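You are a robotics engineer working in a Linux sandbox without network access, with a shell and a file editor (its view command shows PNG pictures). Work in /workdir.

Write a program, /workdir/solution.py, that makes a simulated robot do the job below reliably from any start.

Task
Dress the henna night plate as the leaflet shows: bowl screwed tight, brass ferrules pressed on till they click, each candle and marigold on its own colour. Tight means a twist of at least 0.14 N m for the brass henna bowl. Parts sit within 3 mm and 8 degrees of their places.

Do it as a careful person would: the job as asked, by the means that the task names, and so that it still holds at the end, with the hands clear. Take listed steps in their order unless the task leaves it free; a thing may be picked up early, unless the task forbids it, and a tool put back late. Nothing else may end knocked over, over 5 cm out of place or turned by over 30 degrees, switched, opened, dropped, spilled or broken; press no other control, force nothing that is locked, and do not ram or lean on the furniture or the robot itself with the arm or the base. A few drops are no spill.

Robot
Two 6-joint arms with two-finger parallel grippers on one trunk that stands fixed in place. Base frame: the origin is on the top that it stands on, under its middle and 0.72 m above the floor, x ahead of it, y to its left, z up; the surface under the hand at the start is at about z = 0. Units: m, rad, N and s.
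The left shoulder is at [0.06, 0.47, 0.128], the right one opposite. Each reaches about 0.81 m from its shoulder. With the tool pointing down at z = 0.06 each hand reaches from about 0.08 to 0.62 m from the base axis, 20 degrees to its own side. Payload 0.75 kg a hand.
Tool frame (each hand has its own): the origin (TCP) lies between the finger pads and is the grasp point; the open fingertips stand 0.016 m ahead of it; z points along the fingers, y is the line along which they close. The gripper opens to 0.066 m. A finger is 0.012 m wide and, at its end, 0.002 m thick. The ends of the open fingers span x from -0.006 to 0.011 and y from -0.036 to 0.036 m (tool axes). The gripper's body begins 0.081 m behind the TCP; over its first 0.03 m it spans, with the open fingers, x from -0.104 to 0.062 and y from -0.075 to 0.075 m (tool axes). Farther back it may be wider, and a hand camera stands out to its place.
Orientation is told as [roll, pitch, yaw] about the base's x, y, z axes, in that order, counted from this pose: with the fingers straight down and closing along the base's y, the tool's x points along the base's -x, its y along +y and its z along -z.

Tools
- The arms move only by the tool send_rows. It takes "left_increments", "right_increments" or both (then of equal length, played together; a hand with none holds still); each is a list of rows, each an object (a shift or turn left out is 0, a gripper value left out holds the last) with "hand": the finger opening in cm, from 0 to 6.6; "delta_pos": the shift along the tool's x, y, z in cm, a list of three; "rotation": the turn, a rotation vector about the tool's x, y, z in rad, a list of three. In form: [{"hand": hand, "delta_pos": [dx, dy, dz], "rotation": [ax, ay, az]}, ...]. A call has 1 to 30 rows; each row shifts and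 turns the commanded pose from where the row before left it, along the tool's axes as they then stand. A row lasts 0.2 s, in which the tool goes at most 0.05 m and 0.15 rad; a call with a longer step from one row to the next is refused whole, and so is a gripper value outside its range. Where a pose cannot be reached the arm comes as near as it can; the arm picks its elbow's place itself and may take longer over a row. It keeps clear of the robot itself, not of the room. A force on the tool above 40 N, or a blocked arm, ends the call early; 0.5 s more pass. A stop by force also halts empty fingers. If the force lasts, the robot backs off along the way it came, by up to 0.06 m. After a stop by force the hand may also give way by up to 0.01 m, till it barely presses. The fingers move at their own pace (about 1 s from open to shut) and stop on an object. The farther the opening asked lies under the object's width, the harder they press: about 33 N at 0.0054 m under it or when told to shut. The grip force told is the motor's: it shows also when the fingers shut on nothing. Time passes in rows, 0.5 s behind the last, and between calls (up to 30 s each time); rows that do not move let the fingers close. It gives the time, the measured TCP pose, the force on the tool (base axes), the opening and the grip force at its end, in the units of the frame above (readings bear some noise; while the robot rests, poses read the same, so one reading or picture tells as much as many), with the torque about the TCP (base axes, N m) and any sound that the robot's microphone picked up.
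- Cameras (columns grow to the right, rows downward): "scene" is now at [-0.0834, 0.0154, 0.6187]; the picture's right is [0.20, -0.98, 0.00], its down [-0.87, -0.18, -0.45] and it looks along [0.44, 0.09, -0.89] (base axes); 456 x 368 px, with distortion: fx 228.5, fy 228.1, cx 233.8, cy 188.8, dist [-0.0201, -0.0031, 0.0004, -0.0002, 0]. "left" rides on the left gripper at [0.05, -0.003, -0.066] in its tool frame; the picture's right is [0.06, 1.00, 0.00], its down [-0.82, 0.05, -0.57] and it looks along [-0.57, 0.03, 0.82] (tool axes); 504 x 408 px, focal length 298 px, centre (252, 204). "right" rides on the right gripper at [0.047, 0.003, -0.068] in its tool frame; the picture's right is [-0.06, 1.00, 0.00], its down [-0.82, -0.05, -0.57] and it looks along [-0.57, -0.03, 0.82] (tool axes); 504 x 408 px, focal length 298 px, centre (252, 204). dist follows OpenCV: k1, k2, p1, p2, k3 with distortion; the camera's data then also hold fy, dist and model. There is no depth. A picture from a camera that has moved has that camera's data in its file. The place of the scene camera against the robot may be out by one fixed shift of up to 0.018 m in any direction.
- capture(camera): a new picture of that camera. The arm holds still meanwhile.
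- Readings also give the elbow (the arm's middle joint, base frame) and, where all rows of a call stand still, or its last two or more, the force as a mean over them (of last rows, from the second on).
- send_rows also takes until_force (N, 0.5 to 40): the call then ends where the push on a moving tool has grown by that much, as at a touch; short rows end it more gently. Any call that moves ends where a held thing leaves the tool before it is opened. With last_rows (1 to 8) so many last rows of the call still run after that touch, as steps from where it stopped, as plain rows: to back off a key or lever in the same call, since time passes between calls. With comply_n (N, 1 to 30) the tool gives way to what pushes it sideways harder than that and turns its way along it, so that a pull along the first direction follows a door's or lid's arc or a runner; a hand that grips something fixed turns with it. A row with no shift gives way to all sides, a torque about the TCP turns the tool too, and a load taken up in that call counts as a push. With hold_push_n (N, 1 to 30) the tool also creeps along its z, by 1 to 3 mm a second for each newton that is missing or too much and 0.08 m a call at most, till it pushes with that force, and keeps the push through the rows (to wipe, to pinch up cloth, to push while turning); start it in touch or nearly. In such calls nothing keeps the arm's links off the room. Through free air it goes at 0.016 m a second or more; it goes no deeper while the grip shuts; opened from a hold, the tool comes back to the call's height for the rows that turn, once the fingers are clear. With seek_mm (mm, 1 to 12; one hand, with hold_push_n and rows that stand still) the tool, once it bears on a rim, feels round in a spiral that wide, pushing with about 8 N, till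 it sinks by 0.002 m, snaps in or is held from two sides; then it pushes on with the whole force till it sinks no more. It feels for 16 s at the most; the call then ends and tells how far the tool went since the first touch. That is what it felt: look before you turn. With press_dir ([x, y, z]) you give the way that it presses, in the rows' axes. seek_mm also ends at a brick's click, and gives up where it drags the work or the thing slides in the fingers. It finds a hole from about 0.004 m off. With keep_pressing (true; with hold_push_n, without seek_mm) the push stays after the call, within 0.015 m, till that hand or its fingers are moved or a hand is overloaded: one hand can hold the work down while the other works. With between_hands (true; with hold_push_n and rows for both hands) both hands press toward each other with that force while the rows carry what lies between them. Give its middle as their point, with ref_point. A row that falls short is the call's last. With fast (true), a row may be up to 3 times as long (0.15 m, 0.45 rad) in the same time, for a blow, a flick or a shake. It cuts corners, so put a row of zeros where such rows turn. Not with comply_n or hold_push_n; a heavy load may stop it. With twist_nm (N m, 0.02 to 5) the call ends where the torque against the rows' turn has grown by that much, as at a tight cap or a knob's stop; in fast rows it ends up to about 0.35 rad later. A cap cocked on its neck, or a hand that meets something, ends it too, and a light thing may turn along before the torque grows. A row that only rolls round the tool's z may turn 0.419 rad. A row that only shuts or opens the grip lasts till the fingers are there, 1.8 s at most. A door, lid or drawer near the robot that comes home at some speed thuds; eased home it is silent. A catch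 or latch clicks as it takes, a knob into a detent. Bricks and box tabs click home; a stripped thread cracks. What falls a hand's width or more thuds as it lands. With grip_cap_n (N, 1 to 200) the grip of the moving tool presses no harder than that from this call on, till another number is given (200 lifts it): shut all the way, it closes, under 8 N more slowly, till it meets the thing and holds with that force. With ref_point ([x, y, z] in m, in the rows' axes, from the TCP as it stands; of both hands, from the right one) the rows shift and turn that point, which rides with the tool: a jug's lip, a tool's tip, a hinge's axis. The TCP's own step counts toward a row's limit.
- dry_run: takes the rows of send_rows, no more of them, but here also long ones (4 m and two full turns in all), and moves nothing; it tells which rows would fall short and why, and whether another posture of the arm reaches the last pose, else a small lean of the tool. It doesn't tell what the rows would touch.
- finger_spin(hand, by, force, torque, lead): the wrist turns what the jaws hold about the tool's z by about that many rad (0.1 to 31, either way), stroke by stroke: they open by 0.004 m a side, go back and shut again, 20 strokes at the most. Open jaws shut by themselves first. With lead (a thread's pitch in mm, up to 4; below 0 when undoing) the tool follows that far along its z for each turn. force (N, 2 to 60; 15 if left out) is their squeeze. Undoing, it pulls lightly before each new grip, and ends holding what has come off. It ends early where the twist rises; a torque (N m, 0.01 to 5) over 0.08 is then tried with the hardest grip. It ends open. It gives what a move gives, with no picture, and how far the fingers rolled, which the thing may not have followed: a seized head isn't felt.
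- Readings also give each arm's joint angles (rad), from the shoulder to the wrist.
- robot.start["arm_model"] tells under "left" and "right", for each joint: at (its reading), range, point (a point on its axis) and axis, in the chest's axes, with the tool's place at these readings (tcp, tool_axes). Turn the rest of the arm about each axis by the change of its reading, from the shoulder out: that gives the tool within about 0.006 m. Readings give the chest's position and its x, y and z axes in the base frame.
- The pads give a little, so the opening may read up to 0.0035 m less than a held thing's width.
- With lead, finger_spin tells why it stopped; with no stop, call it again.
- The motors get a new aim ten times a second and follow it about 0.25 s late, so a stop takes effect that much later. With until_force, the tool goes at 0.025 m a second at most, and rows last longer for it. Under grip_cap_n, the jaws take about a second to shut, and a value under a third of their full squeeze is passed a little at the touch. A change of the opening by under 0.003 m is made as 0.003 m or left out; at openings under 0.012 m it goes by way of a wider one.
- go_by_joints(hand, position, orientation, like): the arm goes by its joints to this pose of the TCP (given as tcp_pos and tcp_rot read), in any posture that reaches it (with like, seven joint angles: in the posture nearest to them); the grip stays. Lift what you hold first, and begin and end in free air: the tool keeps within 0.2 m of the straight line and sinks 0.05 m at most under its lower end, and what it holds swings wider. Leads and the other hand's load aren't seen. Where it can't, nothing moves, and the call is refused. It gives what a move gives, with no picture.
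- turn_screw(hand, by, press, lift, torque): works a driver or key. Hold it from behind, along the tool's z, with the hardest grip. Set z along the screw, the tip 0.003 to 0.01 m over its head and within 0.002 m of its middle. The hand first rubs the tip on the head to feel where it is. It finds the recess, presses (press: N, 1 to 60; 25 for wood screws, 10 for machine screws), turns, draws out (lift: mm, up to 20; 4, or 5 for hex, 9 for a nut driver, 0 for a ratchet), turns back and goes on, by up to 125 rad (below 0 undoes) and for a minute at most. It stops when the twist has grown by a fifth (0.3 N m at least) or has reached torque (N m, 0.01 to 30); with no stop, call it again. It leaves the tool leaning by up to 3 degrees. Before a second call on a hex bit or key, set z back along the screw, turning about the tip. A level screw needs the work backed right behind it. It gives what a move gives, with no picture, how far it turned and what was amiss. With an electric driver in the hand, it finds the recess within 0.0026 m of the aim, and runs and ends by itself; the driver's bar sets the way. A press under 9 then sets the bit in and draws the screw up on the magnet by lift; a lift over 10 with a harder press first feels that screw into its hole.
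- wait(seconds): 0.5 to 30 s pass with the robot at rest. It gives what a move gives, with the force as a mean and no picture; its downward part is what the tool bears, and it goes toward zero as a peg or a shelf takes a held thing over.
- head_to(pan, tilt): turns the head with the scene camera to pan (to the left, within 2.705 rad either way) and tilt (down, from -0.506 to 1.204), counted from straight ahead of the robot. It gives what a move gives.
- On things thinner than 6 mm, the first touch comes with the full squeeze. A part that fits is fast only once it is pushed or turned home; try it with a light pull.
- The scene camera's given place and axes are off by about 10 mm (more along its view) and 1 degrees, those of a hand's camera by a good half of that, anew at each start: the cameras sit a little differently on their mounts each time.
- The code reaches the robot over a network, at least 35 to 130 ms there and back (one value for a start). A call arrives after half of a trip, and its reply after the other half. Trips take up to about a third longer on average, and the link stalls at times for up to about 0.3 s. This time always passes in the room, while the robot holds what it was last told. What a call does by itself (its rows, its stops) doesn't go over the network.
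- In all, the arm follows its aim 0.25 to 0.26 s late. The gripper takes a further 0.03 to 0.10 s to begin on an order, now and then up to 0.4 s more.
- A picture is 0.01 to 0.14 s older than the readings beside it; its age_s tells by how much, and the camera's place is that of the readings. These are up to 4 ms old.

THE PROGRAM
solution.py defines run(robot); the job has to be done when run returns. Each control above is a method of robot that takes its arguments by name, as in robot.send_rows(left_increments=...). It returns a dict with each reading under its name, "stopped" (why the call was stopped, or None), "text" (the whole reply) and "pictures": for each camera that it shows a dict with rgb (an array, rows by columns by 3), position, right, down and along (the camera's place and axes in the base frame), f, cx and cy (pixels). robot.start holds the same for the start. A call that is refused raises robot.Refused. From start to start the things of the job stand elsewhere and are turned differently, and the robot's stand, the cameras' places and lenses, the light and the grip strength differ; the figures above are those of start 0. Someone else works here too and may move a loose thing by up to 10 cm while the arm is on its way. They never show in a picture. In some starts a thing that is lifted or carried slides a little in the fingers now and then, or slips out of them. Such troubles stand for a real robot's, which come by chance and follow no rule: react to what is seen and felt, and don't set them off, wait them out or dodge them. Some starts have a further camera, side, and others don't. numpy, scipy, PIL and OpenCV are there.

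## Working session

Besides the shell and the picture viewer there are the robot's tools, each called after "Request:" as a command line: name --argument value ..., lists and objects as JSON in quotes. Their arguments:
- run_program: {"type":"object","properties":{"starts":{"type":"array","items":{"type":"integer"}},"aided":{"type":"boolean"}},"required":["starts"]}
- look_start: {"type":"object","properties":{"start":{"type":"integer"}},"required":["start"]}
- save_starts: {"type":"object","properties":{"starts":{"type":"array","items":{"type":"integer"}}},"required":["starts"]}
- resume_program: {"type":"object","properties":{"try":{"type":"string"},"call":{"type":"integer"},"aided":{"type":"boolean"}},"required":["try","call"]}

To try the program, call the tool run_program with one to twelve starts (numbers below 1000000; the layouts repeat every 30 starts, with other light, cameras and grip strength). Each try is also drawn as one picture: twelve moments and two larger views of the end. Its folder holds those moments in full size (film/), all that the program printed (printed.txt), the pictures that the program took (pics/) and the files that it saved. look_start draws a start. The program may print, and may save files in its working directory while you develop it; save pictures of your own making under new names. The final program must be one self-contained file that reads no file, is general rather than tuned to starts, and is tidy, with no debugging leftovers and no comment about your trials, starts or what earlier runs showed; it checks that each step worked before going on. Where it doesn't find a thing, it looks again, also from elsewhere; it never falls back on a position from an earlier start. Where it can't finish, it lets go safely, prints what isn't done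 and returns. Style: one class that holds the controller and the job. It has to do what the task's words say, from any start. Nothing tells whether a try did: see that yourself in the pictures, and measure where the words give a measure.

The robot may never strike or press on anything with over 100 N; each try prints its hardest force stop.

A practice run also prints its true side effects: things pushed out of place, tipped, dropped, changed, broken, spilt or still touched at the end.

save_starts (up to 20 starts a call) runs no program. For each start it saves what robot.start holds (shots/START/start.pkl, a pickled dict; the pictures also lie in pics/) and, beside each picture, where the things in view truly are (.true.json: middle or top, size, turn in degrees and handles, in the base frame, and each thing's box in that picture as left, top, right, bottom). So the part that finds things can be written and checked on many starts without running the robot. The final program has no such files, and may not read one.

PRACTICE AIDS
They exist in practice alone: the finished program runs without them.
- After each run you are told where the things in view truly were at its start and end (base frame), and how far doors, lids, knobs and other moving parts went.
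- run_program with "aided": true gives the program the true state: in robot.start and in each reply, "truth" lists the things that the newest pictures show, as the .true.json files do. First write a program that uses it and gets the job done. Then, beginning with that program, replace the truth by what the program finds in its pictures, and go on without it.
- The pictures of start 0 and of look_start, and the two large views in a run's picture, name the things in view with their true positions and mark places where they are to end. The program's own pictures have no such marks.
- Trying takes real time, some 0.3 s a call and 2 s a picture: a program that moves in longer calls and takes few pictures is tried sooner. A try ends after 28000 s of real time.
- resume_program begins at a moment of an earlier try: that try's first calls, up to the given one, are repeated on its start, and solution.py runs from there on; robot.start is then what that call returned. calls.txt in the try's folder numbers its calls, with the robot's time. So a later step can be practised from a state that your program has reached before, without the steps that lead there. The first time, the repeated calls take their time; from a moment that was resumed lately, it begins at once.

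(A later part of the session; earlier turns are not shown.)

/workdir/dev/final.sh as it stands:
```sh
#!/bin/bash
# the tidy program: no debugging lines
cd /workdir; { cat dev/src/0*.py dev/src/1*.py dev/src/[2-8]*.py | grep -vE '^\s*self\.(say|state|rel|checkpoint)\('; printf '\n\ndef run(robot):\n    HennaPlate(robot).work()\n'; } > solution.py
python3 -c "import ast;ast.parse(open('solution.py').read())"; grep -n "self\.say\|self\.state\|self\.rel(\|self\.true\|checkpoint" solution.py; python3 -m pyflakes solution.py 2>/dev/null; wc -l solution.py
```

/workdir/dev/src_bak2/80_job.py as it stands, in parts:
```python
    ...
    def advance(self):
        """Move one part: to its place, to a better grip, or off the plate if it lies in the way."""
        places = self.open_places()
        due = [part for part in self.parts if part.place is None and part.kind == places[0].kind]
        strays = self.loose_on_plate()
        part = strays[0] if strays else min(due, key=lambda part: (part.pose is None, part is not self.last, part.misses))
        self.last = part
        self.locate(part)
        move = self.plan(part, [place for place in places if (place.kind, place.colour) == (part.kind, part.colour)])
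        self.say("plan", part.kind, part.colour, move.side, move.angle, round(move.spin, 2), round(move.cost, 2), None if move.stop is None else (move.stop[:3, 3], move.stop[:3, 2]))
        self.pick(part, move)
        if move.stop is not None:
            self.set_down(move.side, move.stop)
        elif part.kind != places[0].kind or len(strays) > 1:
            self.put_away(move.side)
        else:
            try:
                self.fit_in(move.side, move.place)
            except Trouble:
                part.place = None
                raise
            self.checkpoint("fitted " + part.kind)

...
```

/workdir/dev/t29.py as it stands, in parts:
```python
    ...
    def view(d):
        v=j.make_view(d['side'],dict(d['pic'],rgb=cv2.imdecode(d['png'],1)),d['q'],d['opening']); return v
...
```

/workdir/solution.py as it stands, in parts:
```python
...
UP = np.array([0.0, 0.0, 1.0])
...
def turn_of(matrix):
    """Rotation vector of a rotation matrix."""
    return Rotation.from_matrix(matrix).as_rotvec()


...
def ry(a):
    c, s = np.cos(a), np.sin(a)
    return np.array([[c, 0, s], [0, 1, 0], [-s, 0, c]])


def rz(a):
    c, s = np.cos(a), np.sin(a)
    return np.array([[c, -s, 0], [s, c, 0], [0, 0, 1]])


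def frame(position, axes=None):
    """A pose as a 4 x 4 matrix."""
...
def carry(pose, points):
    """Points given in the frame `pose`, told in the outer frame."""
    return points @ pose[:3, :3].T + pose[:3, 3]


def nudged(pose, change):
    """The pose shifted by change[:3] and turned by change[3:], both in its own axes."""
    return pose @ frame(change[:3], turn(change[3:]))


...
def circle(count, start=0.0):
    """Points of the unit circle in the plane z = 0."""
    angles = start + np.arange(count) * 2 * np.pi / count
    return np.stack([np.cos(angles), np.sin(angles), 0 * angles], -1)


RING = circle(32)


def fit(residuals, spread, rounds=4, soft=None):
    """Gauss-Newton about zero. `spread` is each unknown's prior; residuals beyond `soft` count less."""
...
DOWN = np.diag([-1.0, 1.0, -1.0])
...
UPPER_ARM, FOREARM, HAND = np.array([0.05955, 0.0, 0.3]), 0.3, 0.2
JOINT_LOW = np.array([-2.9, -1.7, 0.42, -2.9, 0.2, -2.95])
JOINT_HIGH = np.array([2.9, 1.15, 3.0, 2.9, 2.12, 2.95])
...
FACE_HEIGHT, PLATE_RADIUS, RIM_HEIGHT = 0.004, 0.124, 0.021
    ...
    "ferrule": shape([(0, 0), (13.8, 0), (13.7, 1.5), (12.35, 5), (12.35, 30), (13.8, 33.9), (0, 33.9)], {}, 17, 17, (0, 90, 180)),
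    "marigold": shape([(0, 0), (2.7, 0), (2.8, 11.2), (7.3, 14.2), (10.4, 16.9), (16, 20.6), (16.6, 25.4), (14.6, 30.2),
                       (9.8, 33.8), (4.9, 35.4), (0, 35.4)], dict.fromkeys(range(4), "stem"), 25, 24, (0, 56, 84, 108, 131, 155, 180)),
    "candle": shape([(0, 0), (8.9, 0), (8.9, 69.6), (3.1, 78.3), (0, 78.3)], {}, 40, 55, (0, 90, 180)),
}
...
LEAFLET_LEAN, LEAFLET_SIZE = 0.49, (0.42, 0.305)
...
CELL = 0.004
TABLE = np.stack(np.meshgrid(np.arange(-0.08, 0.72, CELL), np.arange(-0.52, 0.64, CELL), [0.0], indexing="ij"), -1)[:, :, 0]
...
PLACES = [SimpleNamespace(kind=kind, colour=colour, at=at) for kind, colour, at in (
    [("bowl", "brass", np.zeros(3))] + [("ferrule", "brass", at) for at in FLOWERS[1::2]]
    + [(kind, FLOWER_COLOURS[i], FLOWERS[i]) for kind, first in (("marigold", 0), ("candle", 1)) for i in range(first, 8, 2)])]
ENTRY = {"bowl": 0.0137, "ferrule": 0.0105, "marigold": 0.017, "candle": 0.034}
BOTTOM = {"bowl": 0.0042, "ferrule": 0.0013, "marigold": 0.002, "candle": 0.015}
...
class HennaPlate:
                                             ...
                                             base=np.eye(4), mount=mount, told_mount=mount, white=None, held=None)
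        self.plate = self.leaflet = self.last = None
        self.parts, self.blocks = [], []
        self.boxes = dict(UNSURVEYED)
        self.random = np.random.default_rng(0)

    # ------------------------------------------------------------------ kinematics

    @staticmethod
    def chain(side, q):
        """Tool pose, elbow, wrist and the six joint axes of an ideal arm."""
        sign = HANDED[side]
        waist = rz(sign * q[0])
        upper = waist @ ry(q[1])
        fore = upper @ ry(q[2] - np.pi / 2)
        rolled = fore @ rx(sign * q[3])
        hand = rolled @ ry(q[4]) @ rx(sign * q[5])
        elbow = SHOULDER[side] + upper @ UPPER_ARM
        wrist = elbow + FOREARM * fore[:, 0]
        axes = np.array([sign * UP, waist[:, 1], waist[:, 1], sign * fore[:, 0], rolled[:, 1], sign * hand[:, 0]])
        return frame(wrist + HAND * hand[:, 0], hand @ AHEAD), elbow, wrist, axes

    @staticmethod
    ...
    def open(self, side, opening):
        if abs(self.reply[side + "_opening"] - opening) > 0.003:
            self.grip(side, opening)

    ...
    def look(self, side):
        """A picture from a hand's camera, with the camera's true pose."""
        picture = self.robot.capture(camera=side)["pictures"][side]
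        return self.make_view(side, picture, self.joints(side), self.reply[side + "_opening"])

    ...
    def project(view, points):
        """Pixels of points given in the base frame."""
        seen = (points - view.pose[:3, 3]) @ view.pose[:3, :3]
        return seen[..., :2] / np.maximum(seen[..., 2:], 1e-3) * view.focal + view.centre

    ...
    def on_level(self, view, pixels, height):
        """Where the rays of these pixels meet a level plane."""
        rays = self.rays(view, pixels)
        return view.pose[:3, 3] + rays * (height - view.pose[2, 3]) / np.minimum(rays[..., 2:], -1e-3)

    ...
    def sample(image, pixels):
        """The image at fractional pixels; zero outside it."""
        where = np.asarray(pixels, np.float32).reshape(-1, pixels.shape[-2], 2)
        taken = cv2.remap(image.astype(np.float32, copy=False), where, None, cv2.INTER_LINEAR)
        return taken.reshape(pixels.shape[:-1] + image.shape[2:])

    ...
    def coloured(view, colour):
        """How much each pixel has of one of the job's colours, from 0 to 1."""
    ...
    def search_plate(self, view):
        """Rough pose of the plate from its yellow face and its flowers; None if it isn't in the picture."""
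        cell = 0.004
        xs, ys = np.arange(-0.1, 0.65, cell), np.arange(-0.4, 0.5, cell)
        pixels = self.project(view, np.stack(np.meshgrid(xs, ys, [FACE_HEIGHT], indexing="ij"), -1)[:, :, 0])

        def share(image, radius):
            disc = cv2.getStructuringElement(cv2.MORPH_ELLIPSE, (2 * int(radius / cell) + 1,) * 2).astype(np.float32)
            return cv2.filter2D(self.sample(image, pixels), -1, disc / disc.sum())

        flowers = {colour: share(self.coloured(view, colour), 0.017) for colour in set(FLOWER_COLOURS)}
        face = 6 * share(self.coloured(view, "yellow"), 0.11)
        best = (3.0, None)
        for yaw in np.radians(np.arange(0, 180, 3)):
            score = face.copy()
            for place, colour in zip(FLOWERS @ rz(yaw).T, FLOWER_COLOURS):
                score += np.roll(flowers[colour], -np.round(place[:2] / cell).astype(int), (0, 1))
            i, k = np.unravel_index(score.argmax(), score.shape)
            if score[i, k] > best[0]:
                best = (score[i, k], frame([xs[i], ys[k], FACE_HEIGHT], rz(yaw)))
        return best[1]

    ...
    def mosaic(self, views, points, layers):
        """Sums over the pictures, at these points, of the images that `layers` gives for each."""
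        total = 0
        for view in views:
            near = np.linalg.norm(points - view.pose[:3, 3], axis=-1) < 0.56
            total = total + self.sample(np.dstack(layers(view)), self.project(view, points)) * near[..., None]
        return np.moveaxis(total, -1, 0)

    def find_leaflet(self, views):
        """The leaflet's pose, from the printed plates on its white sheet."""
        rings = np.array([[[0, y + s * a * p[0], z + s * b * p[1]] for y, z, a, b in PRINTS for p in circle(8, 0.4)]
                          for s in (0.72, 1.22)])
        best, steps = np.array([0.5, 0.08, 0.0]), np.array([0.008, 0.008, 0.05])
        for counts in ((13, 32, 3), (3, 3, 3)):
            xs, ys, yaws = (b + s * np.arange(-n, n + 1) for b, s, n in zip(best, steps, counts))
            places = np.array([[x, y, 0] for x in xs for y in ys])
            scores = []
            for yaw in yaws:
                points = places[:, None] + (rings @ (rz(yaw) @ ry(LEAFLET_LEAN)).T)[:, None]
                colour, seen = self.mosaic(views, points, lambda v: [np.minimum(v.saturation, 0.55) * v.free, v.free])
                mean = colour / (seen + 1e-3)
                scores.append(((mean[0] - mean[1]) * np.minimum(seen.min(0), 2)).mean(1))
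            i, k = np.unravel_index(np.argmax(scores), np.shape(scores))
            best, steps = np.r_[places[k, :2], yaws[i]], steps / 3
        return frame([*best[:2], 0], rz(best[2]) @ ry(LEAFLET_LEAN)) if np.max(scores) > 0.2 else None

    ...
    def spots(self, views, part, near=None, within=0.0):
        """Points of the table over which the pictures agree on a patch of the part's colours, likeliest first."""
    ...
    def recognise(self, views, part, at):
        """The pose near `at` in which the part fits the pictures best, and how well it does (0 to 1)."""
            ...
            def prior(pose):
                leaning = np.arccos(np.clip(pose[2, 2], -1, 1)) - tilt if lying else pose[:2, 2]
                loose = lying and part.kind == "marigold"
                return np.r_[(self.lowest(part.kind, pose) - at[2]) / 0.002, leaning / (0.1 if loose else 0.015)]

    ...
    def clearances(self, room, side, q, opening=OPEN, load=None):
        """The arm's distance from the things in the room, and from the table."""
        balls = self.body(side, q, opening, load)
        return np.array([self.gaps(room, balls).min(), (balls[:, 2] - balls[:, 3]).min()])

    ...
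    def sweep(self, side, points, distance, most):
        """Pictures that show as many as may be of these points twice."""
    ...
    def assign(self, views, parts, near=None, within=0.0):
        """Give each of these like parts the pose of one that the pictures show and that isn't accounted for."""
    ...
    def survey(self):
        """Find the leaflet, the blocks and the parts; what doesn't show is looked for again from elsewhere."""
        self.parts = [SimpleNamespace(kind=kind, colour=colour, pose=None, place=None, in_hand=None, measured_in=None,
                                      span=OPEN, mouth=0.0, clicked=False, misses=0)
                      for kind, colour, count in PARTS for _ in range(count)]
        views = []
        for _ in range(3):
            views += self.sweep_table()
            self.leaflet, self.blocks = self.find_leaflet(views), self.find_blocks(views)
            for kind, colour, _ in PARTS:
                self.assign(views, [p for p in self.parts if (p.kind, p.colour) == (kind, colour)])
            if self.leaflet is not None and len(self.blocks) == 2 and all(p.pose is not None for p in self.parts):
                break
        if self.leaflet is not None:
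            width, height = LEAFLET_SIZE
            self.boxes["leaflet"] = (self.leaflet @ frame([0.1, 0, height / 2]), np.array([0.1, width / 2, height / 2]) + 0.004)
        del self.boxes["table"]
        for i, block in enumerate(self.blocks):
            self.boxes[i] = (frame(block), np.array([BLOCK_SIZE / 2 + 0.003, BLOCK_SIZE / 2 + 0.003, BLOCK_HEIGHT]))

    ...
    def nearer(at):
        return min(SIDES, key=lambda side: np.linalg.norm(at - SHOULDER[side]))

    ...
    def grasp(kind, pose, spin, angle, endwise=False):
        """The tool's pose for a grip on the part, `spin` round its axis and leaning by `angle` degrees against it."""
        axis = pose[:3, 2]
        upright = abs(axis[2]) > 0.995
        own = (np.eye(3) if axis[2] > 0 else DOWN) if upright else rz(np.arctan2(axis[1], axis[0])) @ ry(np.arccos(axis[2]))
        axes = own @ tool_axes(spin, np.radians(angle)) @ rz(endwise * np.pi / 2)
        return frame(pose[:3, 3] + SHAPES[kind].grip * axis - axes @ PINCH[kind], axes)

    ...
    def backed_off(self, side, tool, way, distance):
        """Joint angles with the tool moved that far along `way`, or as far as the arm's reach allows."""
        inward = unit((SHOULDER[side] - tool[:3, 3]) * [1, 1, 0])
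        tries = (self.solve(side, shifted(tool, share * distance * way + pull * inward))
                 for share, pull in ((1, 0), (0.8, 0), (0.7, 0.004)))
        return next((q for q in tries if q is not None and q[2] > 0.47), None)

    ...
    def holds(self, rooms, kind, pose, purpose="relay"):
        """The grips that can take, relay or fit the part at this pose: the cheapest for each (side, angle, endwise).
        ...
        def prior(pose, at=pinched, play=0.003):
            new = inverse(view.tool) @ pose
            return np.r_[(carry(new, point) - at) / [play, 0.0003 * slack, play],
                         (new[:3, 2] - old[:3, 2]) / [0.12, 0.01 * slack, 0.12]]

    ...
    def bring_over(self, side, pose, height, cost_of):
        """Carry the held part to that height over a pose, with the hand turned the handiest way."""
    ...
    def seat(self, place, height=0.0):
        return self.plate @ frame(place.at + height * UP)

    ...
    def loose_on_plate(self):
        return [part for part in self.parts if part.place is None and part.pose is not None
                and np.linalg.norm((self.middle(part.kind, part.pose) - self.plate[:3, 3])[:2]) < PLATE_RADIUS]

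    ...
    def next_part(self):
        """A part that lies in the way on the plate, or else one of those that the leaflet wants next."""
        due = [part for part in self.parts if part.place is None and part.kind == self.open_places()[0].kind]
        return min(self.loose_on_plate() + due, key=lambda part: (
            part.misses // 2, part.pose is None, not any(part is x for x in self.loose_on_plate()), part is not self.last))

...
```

```bash
cd /workdir && cat dev/tr.sh; cat runs/033_start28/printed.txt; dev/tr.sh 033_start28 14 60 220
```

```text
#!/bin/bash
# tr.sh run [lines before] [max]: context of troubles
grep -B${2:-6} -m${3:-20} "TROUBLE" /workdir/runs/$1/dbg.txt | grep -v CHECKPOINT | sed 's/array//g; s/  */ /g' | cut -c1-${4:-170}
Trying again: the ferrule isn't where it was
Trying again: stopped in row 6 (left hand): the held thing left the tool; the commanded pose is now the measured one
The plate is dressed.
#386 t633 tips l [387.4 71.2 47.5] roll -2.50 F [1.9, -0.6, 2.7] M [0.14, 0.14, 0.0] op 0.0 20.5 
#387 t634 tips l [387.3 71.3 45.1] roll -2.50 F [0.1, -0.4, 5.8] M [0.2, 0.08, 0.0] op 0.0 19.6 
#388 t635 bear 5 l [387.6 71. 44.7] roll -2.50 F [-3.0, 3.2, 7.1] M [0.16, 0.22, -0.04] op 0.0 19.7 
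#389 t636 bear 8 l [388.1 70.7 44.5] roll -2.50 F [0.5, -1.6, 14.9] M [0.31, 0.24, -0.02] op 0.0 20.0 
#390 t636 bear 12 l [388.2 70.7 44.6] roll -2.50 F [-3.0, 3.8, 13.4] M [0.21, 0.15, -0.01] op 0.0 19.4 
#391 t637 bear 16 l [388.3 70.6 44.5] roll -2.50 F [-0.1, -1.3, 16.8] M [0.23, 0.23, -0.01] op 0.0 19.6 
#392 t638 bear 19 l [388.4 70.6 44.4] roll -2.50 F [-4.4, 2.9, 17.5] M [0.05, 0.01, 0.02] op 0.0 20.3 
#393 t639 TEXT go_by_joints ['heard: snap']
#393 t639 bear 22 l [388.6 71.3 43.3] roll -2.50 F [0.5, -1.0, 21.7] M [0.2, 0.17, -0.06] op 0.0 20.1 
#403 t659 inspect ferrule brass [ 0.0861 -0.0532 0.0134] -> [ 0.0864 -0.0537 0.0136] [-0.9628 0.2701 -0.006 ] q 0.53 ([0.085, -0.054, 0.013], 165.0, 91)
#403 t659 openness [0.6 0.28] 0.88
#403 t659 plan ferrule brass ('left', np.int64(-90), False) 2.89 (([0.197 , 0.156 , 0.0138]), ([-1., 0., 0.]))
#410 t687 standing ferrule [0.5 0. 0.2] [-0.9638 0.2665 -0.0071] q 0.06 col 0.00 low -0.0001
#410 t687 TROUBLE the ferrule isn't where it was
--
#538 t911 bear 22 r [275. -55.1 44.7] roll 1.30 F [-2.6, -6.3, 17.9] M [0.13, -0.11, 0.03] op 0.0 22.6 
#539 t912 bear 26 r [275. -55.1 44.7] roll 1.30 F [0.4, 0.1, 20.8] M [-0.24, 0.09, 0.03] op 0.0 22.2 
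#540 t912 bear 30 r [274.9 -55.1 44.6] roll 1.30 F [1.1, 2.4, 23.1] M [-0.21, 0.22, -0.02] op 0.0 22.2 
#541 t916 TEXT send_rows ['heard: snap']
#541 t916 rock r [274.8 -55.7 43.6] roll 1.30 F [-0.3, 0.0, 23.7] M [-0.03, 0.15, 0.0] op 0.0 22.4 
#551 t932 inspect ferrule brass [ 0.2502 -0.2207 0.0126] -> [ 0.2502 -0.2212 0.0135] [-0.6453 0.7639 -0.0014] q 0.51 ([0.25, -0.221, 0.013], 131.0, 91)
#551 t932 openness [0.6 0.6] 1.2
#551 t932 plan ferrule brass ('left', np.int64(-40), False) 1.93 (([0.1 , 0.156, 0. ]), ([0., 0., 1.]))
#558 t952 standing ferrule [-0.5 0.3 -0. ] [-0.6442 0.7648 -0.0098] q 0.80 col 0.72 low -0.0005
#561 t956 at l [ 247. -218.4 19.5] roll 1.04 F [-2.3, 12.6, 2.3] M [0.04, 0.07, 0.05] op 0.0416 0.0 
#562 t957 shut l [ 246.8 -219. 19.9] roll 1.03 F [-0.8, 6.8, 1.6] M [0.03, 0.04, 0.06] op 0.0259 29.1 
#564 t959 held ferrule [3.2 0.2 6.4] [ 0.646 0.004 -0.763] q 0.83 op 0.0259
#566 t962 TEXT send_rows ['stopped in row 6 (left hand): the held thing left the tool; the commanded pose is now the measured one']
#566 t962 TROUBLE stopped in row 6 (left hand): the held thing left the tool; the commanded pose is now the measured one
```

```bash
cd /workdir && awk 'length>130' solution.py | wc -l; awk '{print length}' solution.py | sort -n | tail -3; python3 - <<'E'
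import ast,re
src=open('solution.py').read()
t=ast.parse(src)
names=[n.name for n in ast.walk(t) if isinstance(n,(ast.FunctionDef,ast.ClassDef))]
for n in t.body:
    if isinstance(n,ast.Assign):
        for tg in n.targets:
            names+= [x.id for x in ast.walk(tg) if isinstance(x,ast.Name)]
for n in sorted(set(names)):
    c=len(re.findall(r'\b'+n+r'\b',src))
    if c<2: print('unused',n)
# unused locals
for f in ast.walk(t):
    if isinstance(f,ast.FunctionDef):
        st={x.id for x in ast.walk(f) if isinstance(x,ast.Name) and isinstance(x.ctx,ast.Store)}
        ld={x.id for x in ast.walk(f) if isinstance(x,ast.Name) and isinstance(x.ctx,ast.Load)}
        args={a.arg for a in f.args.args}
        u=(st|args)-ld-{'_','self'}
        if u: print(f.name,u)
E
```

```text
7
135
136
136
unused __init__
unused on_level
```

```bash
cd /workdir && grep -n "on_level" -r dev/*.py dev/src | cut -c1-120 | head; awk 'length>125 {print FILENAME": "FNR": "$0}' dev/src/*.py | grep -v "self.say"
```

```text
dev/src/20_see.py:52:    def on_level(self, view, pixels, height):
dev/src/01_col.py: 23:     "ferrule": shape([(0, 0), (13.8, 0), (13.7, 1.5), (12.35, 5), (12.35, 30), (13.8, 33.9), (0, 33.9)], {}, 17, 17, (0, 90, 180)),
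dev/src/01_col.py: 25:                        (9.8, 33.8), (4.9, 35.4), (0, 35.4)], dict.fromkeys(range(4), "stem"), 25, 24, (0, 56, 84, 108, 131, 155, 180)),
dev/src/01_col.py: 29: PART_BALLS = {"bowl": [(0, 0, 8, 10)] + [(*(15 * p[:2]), 37, 15) for p in circle(8)] + [(*(14 * p[:2]), 4, 6) for p in circle(6)],
dev/src/02_geo.py: 7: FINGER_CORNERS = np.array([[x, y, z] for xs, ys, z in (((-0.001, 0.0085), (0, 0.002), 0.0155), ((-0.027, 0.027), (0.003, 0.03), -0.045),
dev/src/02_geo.py: 12:                    + [[0.05, 0, -0.084, 0.013], [-0.052, 0, -0.122, 0.02], [-0.015, 0, -0.12, 0.033], [-0.008, 0, -0.16, 0.035]])
dev/src/02_geo.py: 18:                (frame([0.5, -1.09, 0.0]), np.array([0.33, 0.5, 0.13])), (frame([0.7, -1.0, 0.0], ry(0.49)), np.array([0.18, 0.5, 0.4]))]
dev/src/02_geo.py: 27: OFF_MIDDLE = {"bowl": (0,), "ferrule": (0, 0.006, -0.006, 0.011, -0.011), "marigold": (0, 0.003), "candle": (0, 0.008, -0.015, -0.035)}
dev/src/02_geo.py: 44:     + [(kind, FLOWER_COLOURS[i], FLOWERS[i]) for kind, first in (("marigold", 0), ("candle", 1)) for i in range(first, 8, 2)])]
dev/src/20_see.py: 155:         scores = [sum(self.sample(self.coloured(view, colour), self.project(view, carry(plate, (at + disc) @ rz(yaw).T))).sum()
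dev/src/24_find.py: 49:         colour, seen = self.mosaic(views, TABLE + BLOCK_HEIGHT * UP, lambda v: [np.minimum(v.saturation, 0.5) * v.free, v.free])
dev/src/24_find.py: 77:             every, own, seen = (cv2.filter2D(x, -1, disc / disc.sum()) for x in self.mosaic(views, TABLE + height * UP, layers))
dev/src/24_find.py: 88:             placed = any(np.linalg.norm((self.seat(place)[:3, 3] - at)[:2]) < 0.007 for place in PLACES if place.kind == kind)
dev/src/30_room.py: 68:                 if np.any(self.clearances(room, side, q, opening, load) < np.min(need + [care * np.array([0.02, 0.055])], 0)):
dev/src/30_room.py: 96:         low, high = np.maximum(np.minimum(start, goal) - 0.5, JOINT_LOW), np.minimum(np.maximum(start, goal) + 0.5, JOINT_HIGH)
dev/src/30_room.py: 112:                     corners.append(next(k for k in range(len(whole) - 1, at, -1) if k == at + 1 or free(whole[at], whole[k])))
dev/src/44_survey.py: 58:         for pose, quality in sorted((self.recognise(views, parts[0], at) for at in spots[:len(parts) + 6]), key=lambda f: -f[1]):
dev/src/44_survey.py: 81:             self.boxes["leaflet"] = (self.leaflet @ frame([0.1, 0, height / 2]), np.array([0.1, width / 2, height / 2]) + 0.004)
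dev/src/50_plan.py: 41:         return (0.25 * lean**2 + 8 * max(lean - 0.96, 0) + 2 * cant + 6 * max(cant - 0.4, 0) + 0.6 * max(1 - gap / 0.015, 0) ** 2
dev/src/50_plan.py: 108:             return min(((grips[hold].cost + onward[hold].cost, hold) for hold in grips if hold in onward), default=(np.inf, None))
dev/src/50_plan.py: 118:             stops += [(pose, 2.0 if kind == "marigold" and not tilt else 1.0, self.holds(rooms, kind, pose)) for pose in poses]
dev/src/60_handle.py: 26:         return np.corrcoef([(cv2.GaussianBlur(g, (0, 0), 1.2) - cv2.GaussianBlur(g, (0, 0), 5))[inner] for g in greys])[0, 1] > 0.7
dev/src/70_fit.py: 17:         """Take the plate's pose from a picture; what is fitted goes along. Returns how far it has moved, None if not seen."""
dev/src/70_fit.py: 97:         """Bring an empty hand, this one if it reaches, upright over a place, with its `point` at that height. Returns which."""
dev/src/80_job.py: 59:         places = [place for place in places if all(np.linalg.norm((self.seat(place)[:3, 3] - at)[:2]) > 0.045 for at in strays)]
dev/src/80_job.py: 122:         undone += ["one ferrule hasn't clicked" for part in self.parts if part.kind == "ferrule" and part.place and not part.clicked]
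```

```bash
cd /workdir && awk 'length>120 && length<=125 {print FILENAME": "FNR": "$0}' dev/src/*.py | grep -v "self.say"; cp solution.py /tmp/final_before.py; python3 -c "import black" 2>&1 | tail -1
```

```text
dev/src/00_head.py: 120: DOT_RINGS = ((0.041 * circle(16), 0.0046, 1, -1), (0.052 * circle(24), 0.0048, 2, 1), (0.109 * circle(48), 0.0027, 1, -1))
dev/src/01_col.py: 5:         "red": (339, 371, 0.5, 999), "orange": (9, 29, 0.6, 999), "brass": (26, 50, 0.6, 999), "henna": (48, 95, 0.15, 120),
dev/src/01_col.py: 21:     "bowl": shape([(0, 0), (18.7, 0), (18.8, 3.1), (9, 8), (9, 14), (23.6, 23.9), (28.2, 32.6), (28.4, 45.8), (27, 45.8),
dev/src/01_col.py: 42: TABLE = np.stack(np.meshgrid(np.arange(-0.08, 0.72, CELL), np.arange(-0.52, 0.64, CELL), [0.0], indexing="ij"), -1)[:, :, 0]
dev/src/02_geo.py: 25: PINCH = {"bowl": (0.001, 0, 0.007), "ferrule": (0.003, 0, 0.007), "marigold": (0.003, 0, 0.006), "candle": (0.003, 0, 0.01)}
dev/src/02_geo.py: 41: # The places on the plate in the leaflet's order, and the heights of a part's foot as it meets its place and rests in it.
dev/src/10_arm.py: 27:         shoulder = np.arccos(wrist[2] / span) - crank - np.arccos((upper**2 + span**2 - FOREARM**2) / (2 * upper * span))
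dev/src/10_arm.py: 39:         """Readings that truly put the tool at the pose; None outside the working range. Corrections may use its `spare`."""
dev/src/10_arm.py: 70:         if self.last is not None and self.last.kind == "ferrule" and re.search("heard:.*(snap|click)", self.reply["text"]):
dev/src/10_arm.py: 95:             angle = max(np.linalg.norm(turn_of(step[:3, :3])), abs(command[5] - last[5]) - np.abs(command - last)[:5].sum())
dev/src/10_arm.py: 169:         """Correct what friction left between the tool, or the foot of what it holds, and the goal; height counts less."""
dev/src/20_see.py: 102:         pixels = self.project(view, carry(plate, np.stack(np.meshgrid(steps, steps, [0.0], indexing="ij"), -1)[:, :, 0]))
dev/src/20_see.py: 143:             step = fit(lambda x: (self.project(view, carry(nudged(guess, x), model)) - pixels).ravel() / 0.4, spread, 6, 4.0)
dev/src/20_see.py: 191:             errors = [inverse(self.plate) @ self.tool(side, q) @ self.arm[side].mount @ seen for side, q, seen in sightings]
dev/src/22_part.py: 138:                 step = fit(lambda x: np.r_[trust * misses(x), prior(nudged(pose, np.r_[x, 0]))], [0.01] * 3 + [0.3] * 2, 2)
dev/src/30_room.py: 75:             tries = (self.solve(side, shifted(pose, height * UP + pull * inward)) for pull in (0, 0.02, 0.05, 0.1, -0.05))
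dev/src/44_survey.py: 55:         others = [self.middle(p.kind, p.pose) for p in self.parts if p.pose is not None and not any(p is x for x in parts)]
dev/src/46_locate.py: 52:                 views = self.sweep(self.nearer(last), points[np.linalg.norm((points - last)[:, :2], axis=1) < 0.14], 0.28, 4)
dev/src/50_plan.py: 9:         own = (np.eye(3) if axis[2] > 0 else DOWN) if upright else rz(np.arctan2(axis[1], axis[0])) @ ry(np.arccos(axis[2]))
dev/src/50_plan.py: 63:         grips = [(angle, False) for angle in angles] + ([(-90, True), (90, True)] if lying and kind == "ferrule" else [])
dev/src/50_plan.py: 72:             span, extra, best = span + 0.008 * endwise, extra + 0.3 * endwise, found[hold].cost if hold in found else np.inf
dev/src/50_plan.py: 85:         score = (np.minimum(gaps, 0.07) - 0.2 * np.maximum(reach.max(0) - 0.58, 0) - 0.4 * np.maximum(reach.min(0) - 0.48, 0)
dev/src/60_handle.py: 109:         goals = [(cost, self.backed_off(side, tool, UP, height)) for cost, tool in zip(costs, tools) if cost is not None]
dev/src/70_fit.py: 43:             self.bring_over(side, self.seat(place, bottom + 0.003), ENTRY[part.kind] - bottom + 0.015, self.fitting_cost)
dev/src/70_fit.py: 91:             if off[2] < (ENTRY[kind] + BOTTOM[kind]) / 2 and np.hypot(*off[:2]) < (0.005 if kind == "marigold" else 0.007):
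dev/src/70_fit.py: 111:         """Push straight down on what the tool stands on, harder by steps, till the force reads that much or `until` holds.
dev/src/70_fit.py: 184:         """Press a ferrule with the shut fingertips in its mouth till it clicks. Pushed askew it jams; rocking frees it."""
dev/src/80_job.py: 49:             part.misses // 2, part.pose is None, not any(part is x for x in self.loose_on_plate()), part is not self.last))
ModuleNotFoundError: No module named 'black'
```

```bash
cd /workdir && cat > /tmp/tidy.py <<'E'
import glob
files={p:open(p).read() for p in sorted(glob.glob('dev/src/*.py'))}
def rep(a,b):
    hits=[p for p,s in files.items() if a in s]
    assert len(hits)==1 and files[hits[0]].count(a)==1,(a,hits)
    files[hits[0]]=files[hits[0]].replace(a,b)
rep('''    def on_level(self, view, pixels, height):
        """Where the rays of these pixels meet a level plane."""
        rays = self.rays(view, pixels)
        return view.pose[:3, 3] + rays * (height - view.pose[2, 3]) / np.minimum(rays[..., 2:], -1e-3)

''','')
rep('''    @staticmethod
    def rays(view, pixels):
        """Directions, in the base frame, in which these pixels look."""
        flat = (np.asarray(pixels, float) - view.centre) / view.focal
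        return np.concatenate([flat, np.ones_like(flat[..., :1])], -1) @ view.pose[:3, :3].T

''','')
rep('''(0.052 * circle(24), 0.0048, 2, 1), (0.109''','''(0.052 * circle(24), 0.0048, 2, 1),
             (0.109''')
rep('''"brass": (26, 50, 0.6, 999), "henna": (48, 95, 0.15, 120),
        "stem"''','''"brass": (26, 50, 0.6, 999),
        "henna": (48, 95, 0.15, 120), "stem"''')
rep('''(28.2, 32.6), (28.4, 45.8), (27, 45.8),
                   (0, 45.8)]''','''(28.2, 32.6), (28.4, 45.8),
                   (27, 45.8), (0, 45.8)]''')
rep('''(13.8, 33.9), (0, 33.9)], {}, 17''','''(13.8, 33.9), (0, 33.9)],
                     {}, 17''')
rep('''(16, 20.6), (16.6, 25.4), (14.6, 30.2),
                       (9.8, 33.8), (4.9, 35.4), (0, 35.4)], dict''','''(16, 20.6), (16.6, 25.4),
                       (14.6, 30.2), (9.8, 33.8), (4.9, 35.4), (0, 35.4)],
                      dict''')
rep('''PART_BALLS = {"bowl": [(0, 0, 8, 10)] + [(*(15 * p[:2]), 37, 15) for p in circle(8)] + [(*(14 * p[:2]), 4, 6) for p in circle(6)],''',
'''PART_BALLS = {"bowl": ([(0, 0, 8, 10)] + [(*(15 * p[:2]), 37, 15) for p in circle(8)]
                       + [(*(14 * p[:2]), 4, 6) for p in circle(6)]),''')
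rep('''TABLE = np.stack(np.meshgrid(np.arange(-0.08, 0.72, CELL), np.arange(-0.52, 0.64, CELL), [0.0], indexing="ij"), -1)[:, :, 0]''',
'''TABLE = grid(np.arange(-0.08, 0.72, CELL), np.arange(-0.52, 0.64, CELL))''')
rep('''RING = circle(32)
''','''def grid(xs, ys, z=0.0):
    """Points of a level grid, a row for each x."""
    return np.stack(np.meshgrid(xs, ys, [z], indexing="ij"), -1)[:, :, 0]


RING = circle(32)
''')
rep('''np.stack(np.meshgrid(xs, ys, [FACE_HEIGHT], indexing="ij"), -1)[:, :, 0])''','''grid(xs, ys, FACE_HEIGHT))''')
rep('''np.stack(np.meshgrid(steps, steps, [0.0], indexing="ij"), -1)[:, :, 0]))''','''grid(steps, steps)))''')
rep('''FINGER_CORNERS = np.array([[x, y, z] for xs, ys, z in (((-0.001, 0.0085), (0, 0.002), 0.0155), ((-0.027, 0.027), (0.003, 0.03), -0.045),
                                                      ((-0.02, 0.02), (0.003, 0.03), -0.068)) for x in xs for y in ys])''',
'''FINGER_CORNERS = np.array([[x, y, z] for xs, ys, z in (
    ((-0.001, 0.0085), (0, 0.002), 0.0155), ((-0.027, 0.027), (0.003, 0.03), -0.045),
    ((-0.02, 0.02), (0.003, 0.03), -0.068)) for x in xs for y in ys])''')
rep('''[-0.052, 0, -0.122, 0.02], [-0.015, 0, -0.12, 0.033], [-0.008''','''[-0.052, 0, -0.122, 0.02], [-0.015, 0, -0.12, 0.033],
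                      [-0.008''')
rep('''np.array([0.33, 0.5, 0.13])), (frame([0.7''','''np.array([0.33, 0.5, 0.13])),
               (frame([0.7''')
rep('''"marigold": (0.003, 0, 0.006), "candle"''','''"marigold": (0.003, 0, 0.006),
         "candle"''')
rep('''"marigold": (0, 0.003), "candle"''','''"marigold": (0, 0.003),
              "candle"''')
rep('''# The places on the plate in the leaflet's order, and the heights of a part's foot as it meets its place and rests in it.''',
'''# The places on the plate in the leaflet's order, and how high a part's foot is as it meets its place and rests in it.''')
rep('''    + [(kind, FLOWER_COLOURS[i], FLOWERS[i]) for kind, first in (("marigold", 0), ("candle", 1)) for i in range(first, 8, 2)])]''',
'''    + [("marigold", *flower) for flower in zip(FLOWER_COLOURS[::2], FLOWERS[::2])]
    + [("candle", *flower) for flower in zip(FLOWER_COLOURS[1::2], FLOWERS[1::2])])]''')
rep('''        shoulder = np.arccos(wrist[2] / span) - crank - np.arccos((upper**2 + span**2 - FOREARM**2) / (2 * upper * span))''',
'''        bend = np.arccos((upper**2 + span**2 - FOREARM**2) / (2 * upper * span))
        shoulder = np.arccos(wrist[2] / span) - crank - bend''')
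rep('''"""Readings that truly put the tool at the pose; None outside the working range. Corrections may use its `spare`."""''',
'''"""Readings that truly put the tool at the pose; None outside the working range (widened if `spare`)."""''')
rep('''        if self.last is not None and self.last.kind == "ferrule" and re.search("heard:.*(snap|click)", self.reply["text"]):''',
'''        if re.search("heard:.*(snap|click)", self.reply["text"]) and self.last and self.last.kind == "ferrule":''')
rep('''            angle = max(np.linalg.norm(turn_of(step[:3, :3])), abs(command[5] - last[5]) - np.abs(command - last)[:5].sum())''',
'''            change = np.abs(command - last)
            angle = max(np.linalg.norm(turn_of(step[:3, :3])), change[5] - change[:5].sum())''')
rep('''"""Correct what friction left between the tool, or the foot of what it holds, and the goal; height counts less."""''',
'''"""Correct what friction left between the goal and the tool, or the foot of its load; height counts less."""''')
rep('''            step = fit(lambda x: (self.project(view, carry(nudged(guess, x), model)) - pixels).ravel() / 0.4, spread, 6, 4.0)''',
'''            step = fit(lambda x: (self.project(view, carry(nudged(guess, x), model)) - pixels).ravel() / 0.4,
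                       spread, 6, 4.0)''')
rep('''        scores = [sum(self.sample(self.coloured(view, colour), self.project(view, carry(plate, (at + disc) @ rz(yaw).T))).sum()
                      for at, colour in zip(FLOWERS, FLOWER_COLOURS)) for yaw in np.radians([0, -7.5, 7.5])]
        return scores[0] > max(10, *scores[1:])''',
'''
        def score(yaw):
            pixels = self.project(view, carry(plate, (FLOWERS[:, None] + disc) @ rz(np.radians(yaw)).T))
            return sum(self.sample(self.coloured(view, colour), at).sum() for at, colour in zip(pixels, FLOWER_COLOURS))

        return score(0) > max(10, score(-7.5), score(7.5))''')
rep('''@ self.arm[side].mount @ seen for side, q, seen in sightings]''','''@ self.arm[side].mount @ seen
                      for side, q, seen in sightings]''')
rep('''prior(nudged(pose, np.r_[x, 0]))], [0.01] * 3 + [0.3] * 2, 2)''','''prior(nudged(pose, np.r_[x, 0]))],
                           [0.01] * 3 + [0.3] * 2, 2)''')
rep('''    def find_leaflet(self, views):''','''    @staticmethod
    def tint(most):
        """Layers for a mosaic: how coloured each pixel is, up to `most`, and whether it is in sight."""
        return lambda view: [np.minimum(view.saturation, most) * view.free, view.free]

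    def find_leaflet(self, views):''')
rep('''lambda v: [np.minimum(v.saturation, 0.55) * v.free, v.free])''','''self.tint(0.55))''')
rep('''lambda v: [np.minimum(v.saturation, 0.5) * v.free, v.free])''','''self.tint(0.5))''')
rep('''            every, own, seen = (cv2.filter2D(x, -1, disc / disc.sum()) for x in self.mosaic(views, TABLE + height * UP, layers))''',
'''            sums = self.mosaic(views, TABLE + height * UP, layers)
            every, own, seen = (cv2.filter2D(x, -1, disc / disc.sum()) for x in sums)''')
rep('''< 0.007 for place in PLACES if place.kind == kind)''','''< 0.007
                         for place in PLACES if place.kind == kind)''')
rep('''                if np.any(self.clearances(room, side, q, opening, load) < np.min(need + [care * np.array([0.02, 0.055])], 0)):''',
'''                need.append(care * np.array([0.02, 0.055]))
                if np.any(self.clearances(room, side, q, opening, load) < np.min(need, 0)):''')
rep('''pull * inward)) for pull in (0, 0.02, 0.05, 0.1, -0.05))''','''pull * inward))
                     for pull in (0, 0.02, 0.05, 0.1, -0.05))''')
rep('''        low, high = np.maximum(np.minimum(start, goal) - 0.5, JOINT_LOW), np.minimum(np.maximum(start, goal) + 0.5, JOINT_HIGH)''',
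'''        low = np.maximum(np.minimum(start, goal) - 0.5, JOINT_LOW)
        high = np.minimum(np.maximum(start, goal) + 0.5, JOINT_HIGH)''')
rep('''at, -1) if k == at + 1 or''','''at, -1)
                                        if k == at + 1 or''')
rep('''for p in self.parts if p.pose is not None and not any(p is x for x in parts)]''','''for p in self.parts
                  if p.pose is not None and not any(p is x for x in parts)]''')
rep('''        for pose, quality in sorted((self.recognise(views, parts[0], at) for at in spots[:len(parts) + 6]), key=lambda f: -f[1]):''',
'''        fits = [self.recognise(views, parts[0], at) for at in spots[:len(parts) + 6]]
        for pose, quality in sorted(fits, key=lambda item: -item[1]):''')
rep('''            width, height = LEAFLET_SIZE
            self.boxes["leaflet"] = (self.leaflet @ frame([0.1, 0, height / 2]), np.array([0.1, width / 2, height / 2]) + 0.004)''',
'''            half = np.array([0.2, *LEAFLET_SIZE]) / 2
            self.boxes["leaflet"] = (self.leaflet @ frame(half * [1, 0, 1]), half + 0.004)''')
rep('''                views = self.sweep(self.nearer(last), points[np.linalg.norm((points - last)[:, :2], axis=1) < 0.14], 0.28, 4)
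                self.assign(views, [part], last, 0.2)''',
'''                points = points[np.linalg.norm((points - last)[:, :2], axis=1) < 0.14]
                self.assign(self.sweep(self.nearer(last), points, 0.28, 4), [part], last, 0.2)''')
rep('''        upright = abs(axis[2]) > 0.995
        own = (np.eye(3) if axis[2] > 0 else DOWN) if upright else rz(np.arctan2(axis[1], axis[0])) @ ry(np.arccos(axis[2]))''',
'''        if abs(axis[2]) > 0.995:
            own = np.eye(3) if axis[2] > 0 else DOWN
        else:
            own = rz(np.arctan2(axis[1], axis[0])) @ ry(np.arccos(axis[2]))''')
rep('''        return (0.25 * lean**2 + 8 * max(lean - 0.96, 0) + 2 * cant + 6 * max(cant - 0.4, 0) + 0.6 * max(1 - gap / 0.015, 0) ** 2
''','''        return (0.25 * lean**2 + 8 * max(lean - 0.96, 0) + 2 * cant + 6 * max(cant - 0.4, 0)
                + 0.6 * max(1 - gap / 0.015, 0) ** 2
''')
rep('''        grips = [(angle, False) for angle in angles] + ([(-90, True), (90, True)] if lying and kind == "ferrule" else [])''',
'''        grips = [(angle, False) for angle in angles]
        if lying and kind == "ferrule":
            grips += [(-90, True), (90, True)]''')
rep('''            span, extra, best = span + 0.008 * endwise, extra + 0.3 * endwise, found[hold].cost if hold in found else np.inf''',
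'''            span, extra = span + 0.008 * endwise, extra + 0.3 * endwise
            best = found[hold].cost if hold in found else np.inf''')
rep('''        score = (np.minimum(gaps, 0.07) - 0.2 * np.maximum(reach.max(0) - 0.58, 0) - 0.4 * np.maximum(reach.min(0) - 0.48, 0)
''','''        score = (np.minimum(gaps, 0.07)
                 - 0.2 * np.maximum(reach.max(0) - 0.58, 0) - 0.4 * np.maximum(reach.min(0) - 0.48, 0)
''')
rep('''            return min(((grips[hold].cost + onward[hold].cost, hold) for hold in grips if hold in onward), default=(np.inf, None))''',
'''            ways = [(grips[hold].cost + onward[hold].cost, hold) for hold in grips if hold in onward]
            return min(ways, default=(np.inf, None))''')
rep('''self.holds(rooms, kind, pose)) for pose in poses]''','''self.holds(rooms, kind, pose))
                      for pose in poses]''')
rep('''        return np.corrcoef([(cv2.GaussianBlur(g, (0, 0), 1.2) - cv2.GaussianBlur(g, (0, 0), 5))[inner] for g in greys])[0, 1] > 0.7''',
'''        details = [(cv2.GaussianBlur(grey, (0, 0), 1.2) - cv2.GaussianBlur(grey, (0, 0), 5))[inner] for grey in greys]
        return np.corrcoef(details)[0, 1] > 0.7''')
rep('''        goals = [(cost, self.backed_off(side, tool, UP, height)) for cost, tool in zip(costs, tools) if cost is not None]''',
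'''        goals = [(cost, self.backed_off(side, tool, UP, height))
                 for cost, tool in zip(costs, tools) if cost is not None]''')
rep('''"""Take the plate's pose from a picture; what is fitted goes along. Returns how far it has moved, None if not seen."""''',
'''"""Take the plate's pose from a picture, and its parts along. Returns how far it moved, None if not seen."""''')
rep('''            self.bring_over(side, self.seat(place, bottom + 0.003), ENTRY[part.kind] - bottom + 0.015, self.fitting_cost)''',
'''            height = ENTRY[part.kind] - bottom + 0.015
            self.bring_over(side, self.seat(place, bottom + 0.003), height, self.fitting_cost)''')
rep('''            if off[2] < (ENTRY[kind] + BOTTOM[kind]) / 2 and np.hypot(*off[:2]) < (0.005 if kind == "marigold" else 0.007):''',
'''            centred = np.hypot(*off[:2]) < (0.005 if kind == "marigold" else 0.007)
            if centred and off[2] < (ENTRY[kind] + BOTTOM[kind]) / 2:''')
rep('''"""Bring an empty hand, this one if it reaches, upright over a place, with its `point` at that height. Returns which."""''',
'''"""Bring a free hand, this one if it reaches, upright over a place, `point` at that height. Returns which."""''')
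rep('''"""Push straight down on what the tool stands on, harder by steps, till the force reads that much or `until` holds.''',
'''"""Push straight down on what the tool stands on, harder by steps, up to that force or till `until` holds.''')
rep('''"""Press a ferrule with the shut fingertips in its mouth till it clicks. Pushed askew it jams; rocking frees it."""''',
'''"""Press a ferrule with the shut fingertips in its mouth till it clicks. Where it jams, rocking frees it."""''')
rep('''            part.misses // 2, part.pose is None, not any(part is x for x in self.loose_on_plate()), part is not self.last))''',
'''            part.misses // 2, part.pose is None, not any(part is x for x in strays), part is not self.last))''')
rep('''        return min(self.loose_on_plate() + due, key=''','''        strays = self.loose_on_plate()
        return min(strays + due, key=''')
rep('''        places = [place for place in places if all(np.linalg.norm((self.seat(place)[:3, 3] - at)[:2]) > 0.045 for at in strays)]''',
'''        places = [place for place in places
                  if all(np.linalg.norm((self.seat(place)[:3, 3] - at)[:2]) > 0.045 for at in strays)]''')
rep('''for part in self.parts if part.kind == "ferrule" and part.place and not part.clicked]''','''for part in self.parts
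                   if part.kind == "ferrule" and part.place and not part.clicked]''')
for p,s in files.items(): open(p,'w').write(s)
E
grep -n "self.rays\|\.rays(" dev/*.py dev/src/*.py | head -5; python3 /tmp/tidy.py && dev/final.sh && awk 'length>120' solution.py; diff /tmp/final_before.py solution.py | grep -c '^[<>]'
```

```text
dev/t5.py:14:            T=inverse(pose); eye=carry(T,v.pose[:3,3]); d=j.rays(v,px)@T[:3,:3].T; h=eye+d*(pts[0,2]-eye[2])/d[:,2:]
dev/src/20_see.py:54:        rays = self.rays(view, pixels)
1944 solution.py
193
```

```bash
cd /workdir && python3 - <<'E'
import importlib.util, numpy as np, types
def load(p,n):
    s=importlib.util.spec_from_file_location(n,p); m=importlib.util.module_from_spec(s); s.loader.exec_module(m); return m
a=load('/tmp/final_before.py','a'); b=load('solution.py','b')
def same(x,y):
    if isinstance(x,np.ndarray): return x.shape==y.shape and np.array_equal(x,y)
    if isinstance(x,types.SimpleNamespace): return same(vars(x),vars(y))
    if isinstance(x,dict): return x.keys()==y.keys() and all(same(x[k],y[k]) for k in x)
    if isinstance(x,(list,tuple)): return len(x)==len(y) and all(same(i,j) for i,j in zip(x,y))
    return x==y
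for k in dir(a):
    if k.isupper() and not same(getattr(a,k),getattr(b,k)): print('DIFF',k)
print('ok')
E
diff /tmp/final_before.py solution.py | grep '^>' | sed -n 20,120p
```

```text
ok
> FINGER_CORNERS = np.array([[x, y, z] for xs, ys, z in (
>     ((-0.001, 0.0085), (0, 0.002), 0.0155), ((-0.027, 0.027), (0.003, 0.03), -0.045),
>     ((-0.02, 0.02), (0.003, 0.03), -0.068)) for x in xs for y in ys])
>                    + [[0.05, 0, -0.084, 0.013], [-0.052, 0, -0.122, 0.02], [-0.015, 0, -0.12, 0.033],
>                       [-0.008, 0, -0.16, 0.035]])
>                (frame([0.5, -1.09, 0.0]), np.array([0.33, 0.5, 0.13])),
>                (frame([0.7, -1.0, 0.0], ry(0.49)), np.array([0.18, 0.5, 0.4]))]
> PINCH = {"bowl": (0.001, 0, 0.007), "ferrule": (0.003, 0, 0.007), "marigold": (0.003, 0, 0.006),
>          "candle": (0.003, 0, 0.01)}
> OFF_MIDDLE = {"bowl": (0,), "ferrule": (0, 0.006, -0.006, 0.011, -0.011), "marigold": (0, 0.003),
>               "candle": (0, 0.008, -0.015, -0.035)}
> # The places on the plate in the leaflet's order, and how high a part's foot is as it meets its place and rests in it.
>     + [("marigold", *flower) for flower in zip(FLOWER_COLOURS[::2], FLOWERS[::2])]
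>     + [("candle", *flower) for flower in zip(FLOWER_COLOURS[1::2], FLOWERS[1::2])])]
>         bend = np.arccos((upper**2 + span**2 - FOREARM**2) / (2 * upper * span))
>         shoulder = np.arccos(wrist[2] / span) - crank - bend
>         """Readings that truly put the tool at the pose; None outside the working range (widened if `spare`)."""
>         if re.search("heard:.*(snap|click)", self.reply["text"]) and self.last and self.last.kind == "ferrule":
>             change = np.abs(command - last)
>             angle = max(np.linalg.norm(turn_of(step[:3, :3])), change[5] - change[:5].sum())
>         """Correct what friction left between the goal and the tool, or the foot of its load; height counts less."""
>         pixels = self.project(view, grid(xs, ys, FACE_HEIGHT))
>         pixels = self.project(view, carry(plate, grid(steps, steps)))
>             step = fit(lambda x: (self.project(view, carry(nudged(guess, x), model)) - pixels).ravel() / 0.4,
>                        spread, 6, 4.0)
> 
>         def score(yaw):
>             pixels = self.project(view, carry(plate, (FLOWERS[:, None] + disc) @ rz(np.radians(yaw)).T))
>             return sum(self.sample(self.coloured(view, colour), at).sum() for at, colour in zip(pixels, FLOWER_COLOURS))
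> 
>         return score(0) > max(10, score(-7.5), score(7.5))
>             errors = [inverse(self.plate) @ self.tool(side, q) @ self.arm[side].mount @ seen
>                       for side, q, seen in sightings]
>                 step = fit(lambda x: np.r_[trust * misses(x), prior(nudged(pose, np.r_[x, 0]))],
>                            [0.01] * 3 + [0.3] * 2, 2)
>     @staticmethod
>     def tint(most):
>         """Layers for a mosaic: how coloured each pixel is, up to `most`, and whether it is in sight."""
>         return lambda view: [np.minimum(view.saturation, most) * view.free, view.free]
> 
>                 colour, seen = self.mosaic(views, points, self.tint(0.55))
>         colour, seen = self.mosaic(views, TABLE + BLOCK_HEIGHT * UP, self.tint(0.5))
>             sums = self.mosaic(views, TABLE + height * UP, layers)
>             every, own, seen = (cv2.filter2D(x, -1, disc / disc.sum()) for x in sums)
>             placed = any(np.linalg.norm((self.seat(place)[:3, 3] - at)[:2]) < 0.007
>                          for place in PLACES if place.kind == kind)
>                 need.append(care * np.array([0.02, 0.055]))
>                 if np.any(self.clearances(room, side, q, opening, load) < np.min(need, 0)):
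>             tries = (self.solve(side, shifted(pose, height * UP + pull * inward))
>                      for pull in (0, 0.02, 0.05, 0.1, -0.05))
>         low = np.maximum(np.minimum(start, goal) - 0.5, JOINT_LOW)
>         high = np.minimum(np.maximum(start, goal) + 0.5, JOINT_HIGH)
>                     corners.append(next(k for k in range(len(whole) - 1, at, -1)
>                                         if k == at + 1 or free(whole[at], whole[k])))
>         others = [self.middle(p.kind, p.pose) for p in self.parts
>                   if p.pose is not None and not any(p is x for x in parts)]
>         fits = [self.recognise(views, parts[0], at) for at in spots[:len(parts) + 6]]
>         for pose, quality in sorted(fits, key=lambda item: -item[1]):
>             half = np.array([0.2, *LEAFLET_SIZE]) / 2
>             self.boxes["leaflet"] = (self.leaflet @ frame(half * [1, 0, 1]), half + 0.004)
>                 points = points[np.linalg.norm((points - last)[:, :2], axis=1) < 0.14]
>                 self.assign(self.sweep(self.nearer(last), points, 0.28, 4), [part], last, 0.2)
>         if abs(axis[2]) > 0.995:
>             own = np.eye(3) if axis[2] > 0 else DOWN
>         else:
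>             own = rz(np.arctan2(axis[1], axis[0])) @ ry(np.arccos(axis[2]))
>         return (0.25 * lean**2 + 8 * max(lean - 0.96, 0) + 2 * cant + 6 * max(cant - 0.4, 0)
>                 + 0.6 * max(1 - gap / 0.015, 0) ** 2
>         grips = [(angle, False) for angle in angles]
>         if lying and kind == "ferrule":
>             grips += [(-90, True), (90, True)]
>             span, extra = span + 0.008 * endwise, extra + 0.3 * endwise
>             best = found[hold].cost if hold in found else np.inf
>         score = (np.minimum(gaps, 0.07)
>                  - 0.2 * np.maximum(reach.max(0) - 0.58, 0) - 0.4 * np.maximum(reach.min(0) - 0.48, 0)
>             ways = [(grips[hold].cost + onward[hold].cost, hold) for hold in grips if hold in onward]
>             return min(ways, default=(np.inf, None))
>             stops += [(pose, 2.0 if kind == "marigold" and not tilt else 1.0, self.holds(rooms, kind, pose))
>                       for pose in poses]
>         details = [(cv2.GaussianBlur(grey, (0, 0), 1.2) - cv2.GaussianBlur(grey, (0, 0), 5))[inner] for grey in greys]
>         return np.corrcoef(details)[0, 1] > 0.7
>         goals = [(cost, self.backed_off(side, tool, UP, height))
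>                  for cost, tool in zip(costs, tools) if cost is not None]
>         """Take the plate's pose from a picture, and its parts along. Returns how far it moved, None if not seen."""
>             height = ENTRY[part.kind] - bottom + 0.015
>             self.bring_over(side, self.seat(place, bottom + 0.003), height, self.fitting_cost)
>             centred = np.hypot(*off[:2]) < (0.005 if kind == "marigold" else 0.007)
>             if centred and off[2] < (ENTRY[kind] + BOTTOM[kind]) / 2:
>         """Bring a free hand, this one if it reaches, upright over a place, `point` at that height. Returns which."""
>         """Push straight down on what the tool stands on, harder by steps, up to that force or till `until` holds.
>         """Press a ferrule with the shut fingertips in its mouth till it clicks. Where it jams, rocking frees it."""
>         strays = self.loose_on_plate()
>         return min(strays + due, key=lambda part: (
>             part.misses // 2, part.pose is None, not any(part is x for x in strays), part is not self.last))
>         places = [place for place in places
>                   if all(np.linalg.norm((self.seat(place)[:3, 3] - at)[:2]) > 0.045 for at in strays)]
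>         undone += ["one ferrule hasn't clicked" for part in self.parts
>                    if part.kind == "ferrule" and part.place and not part.clicked]
```

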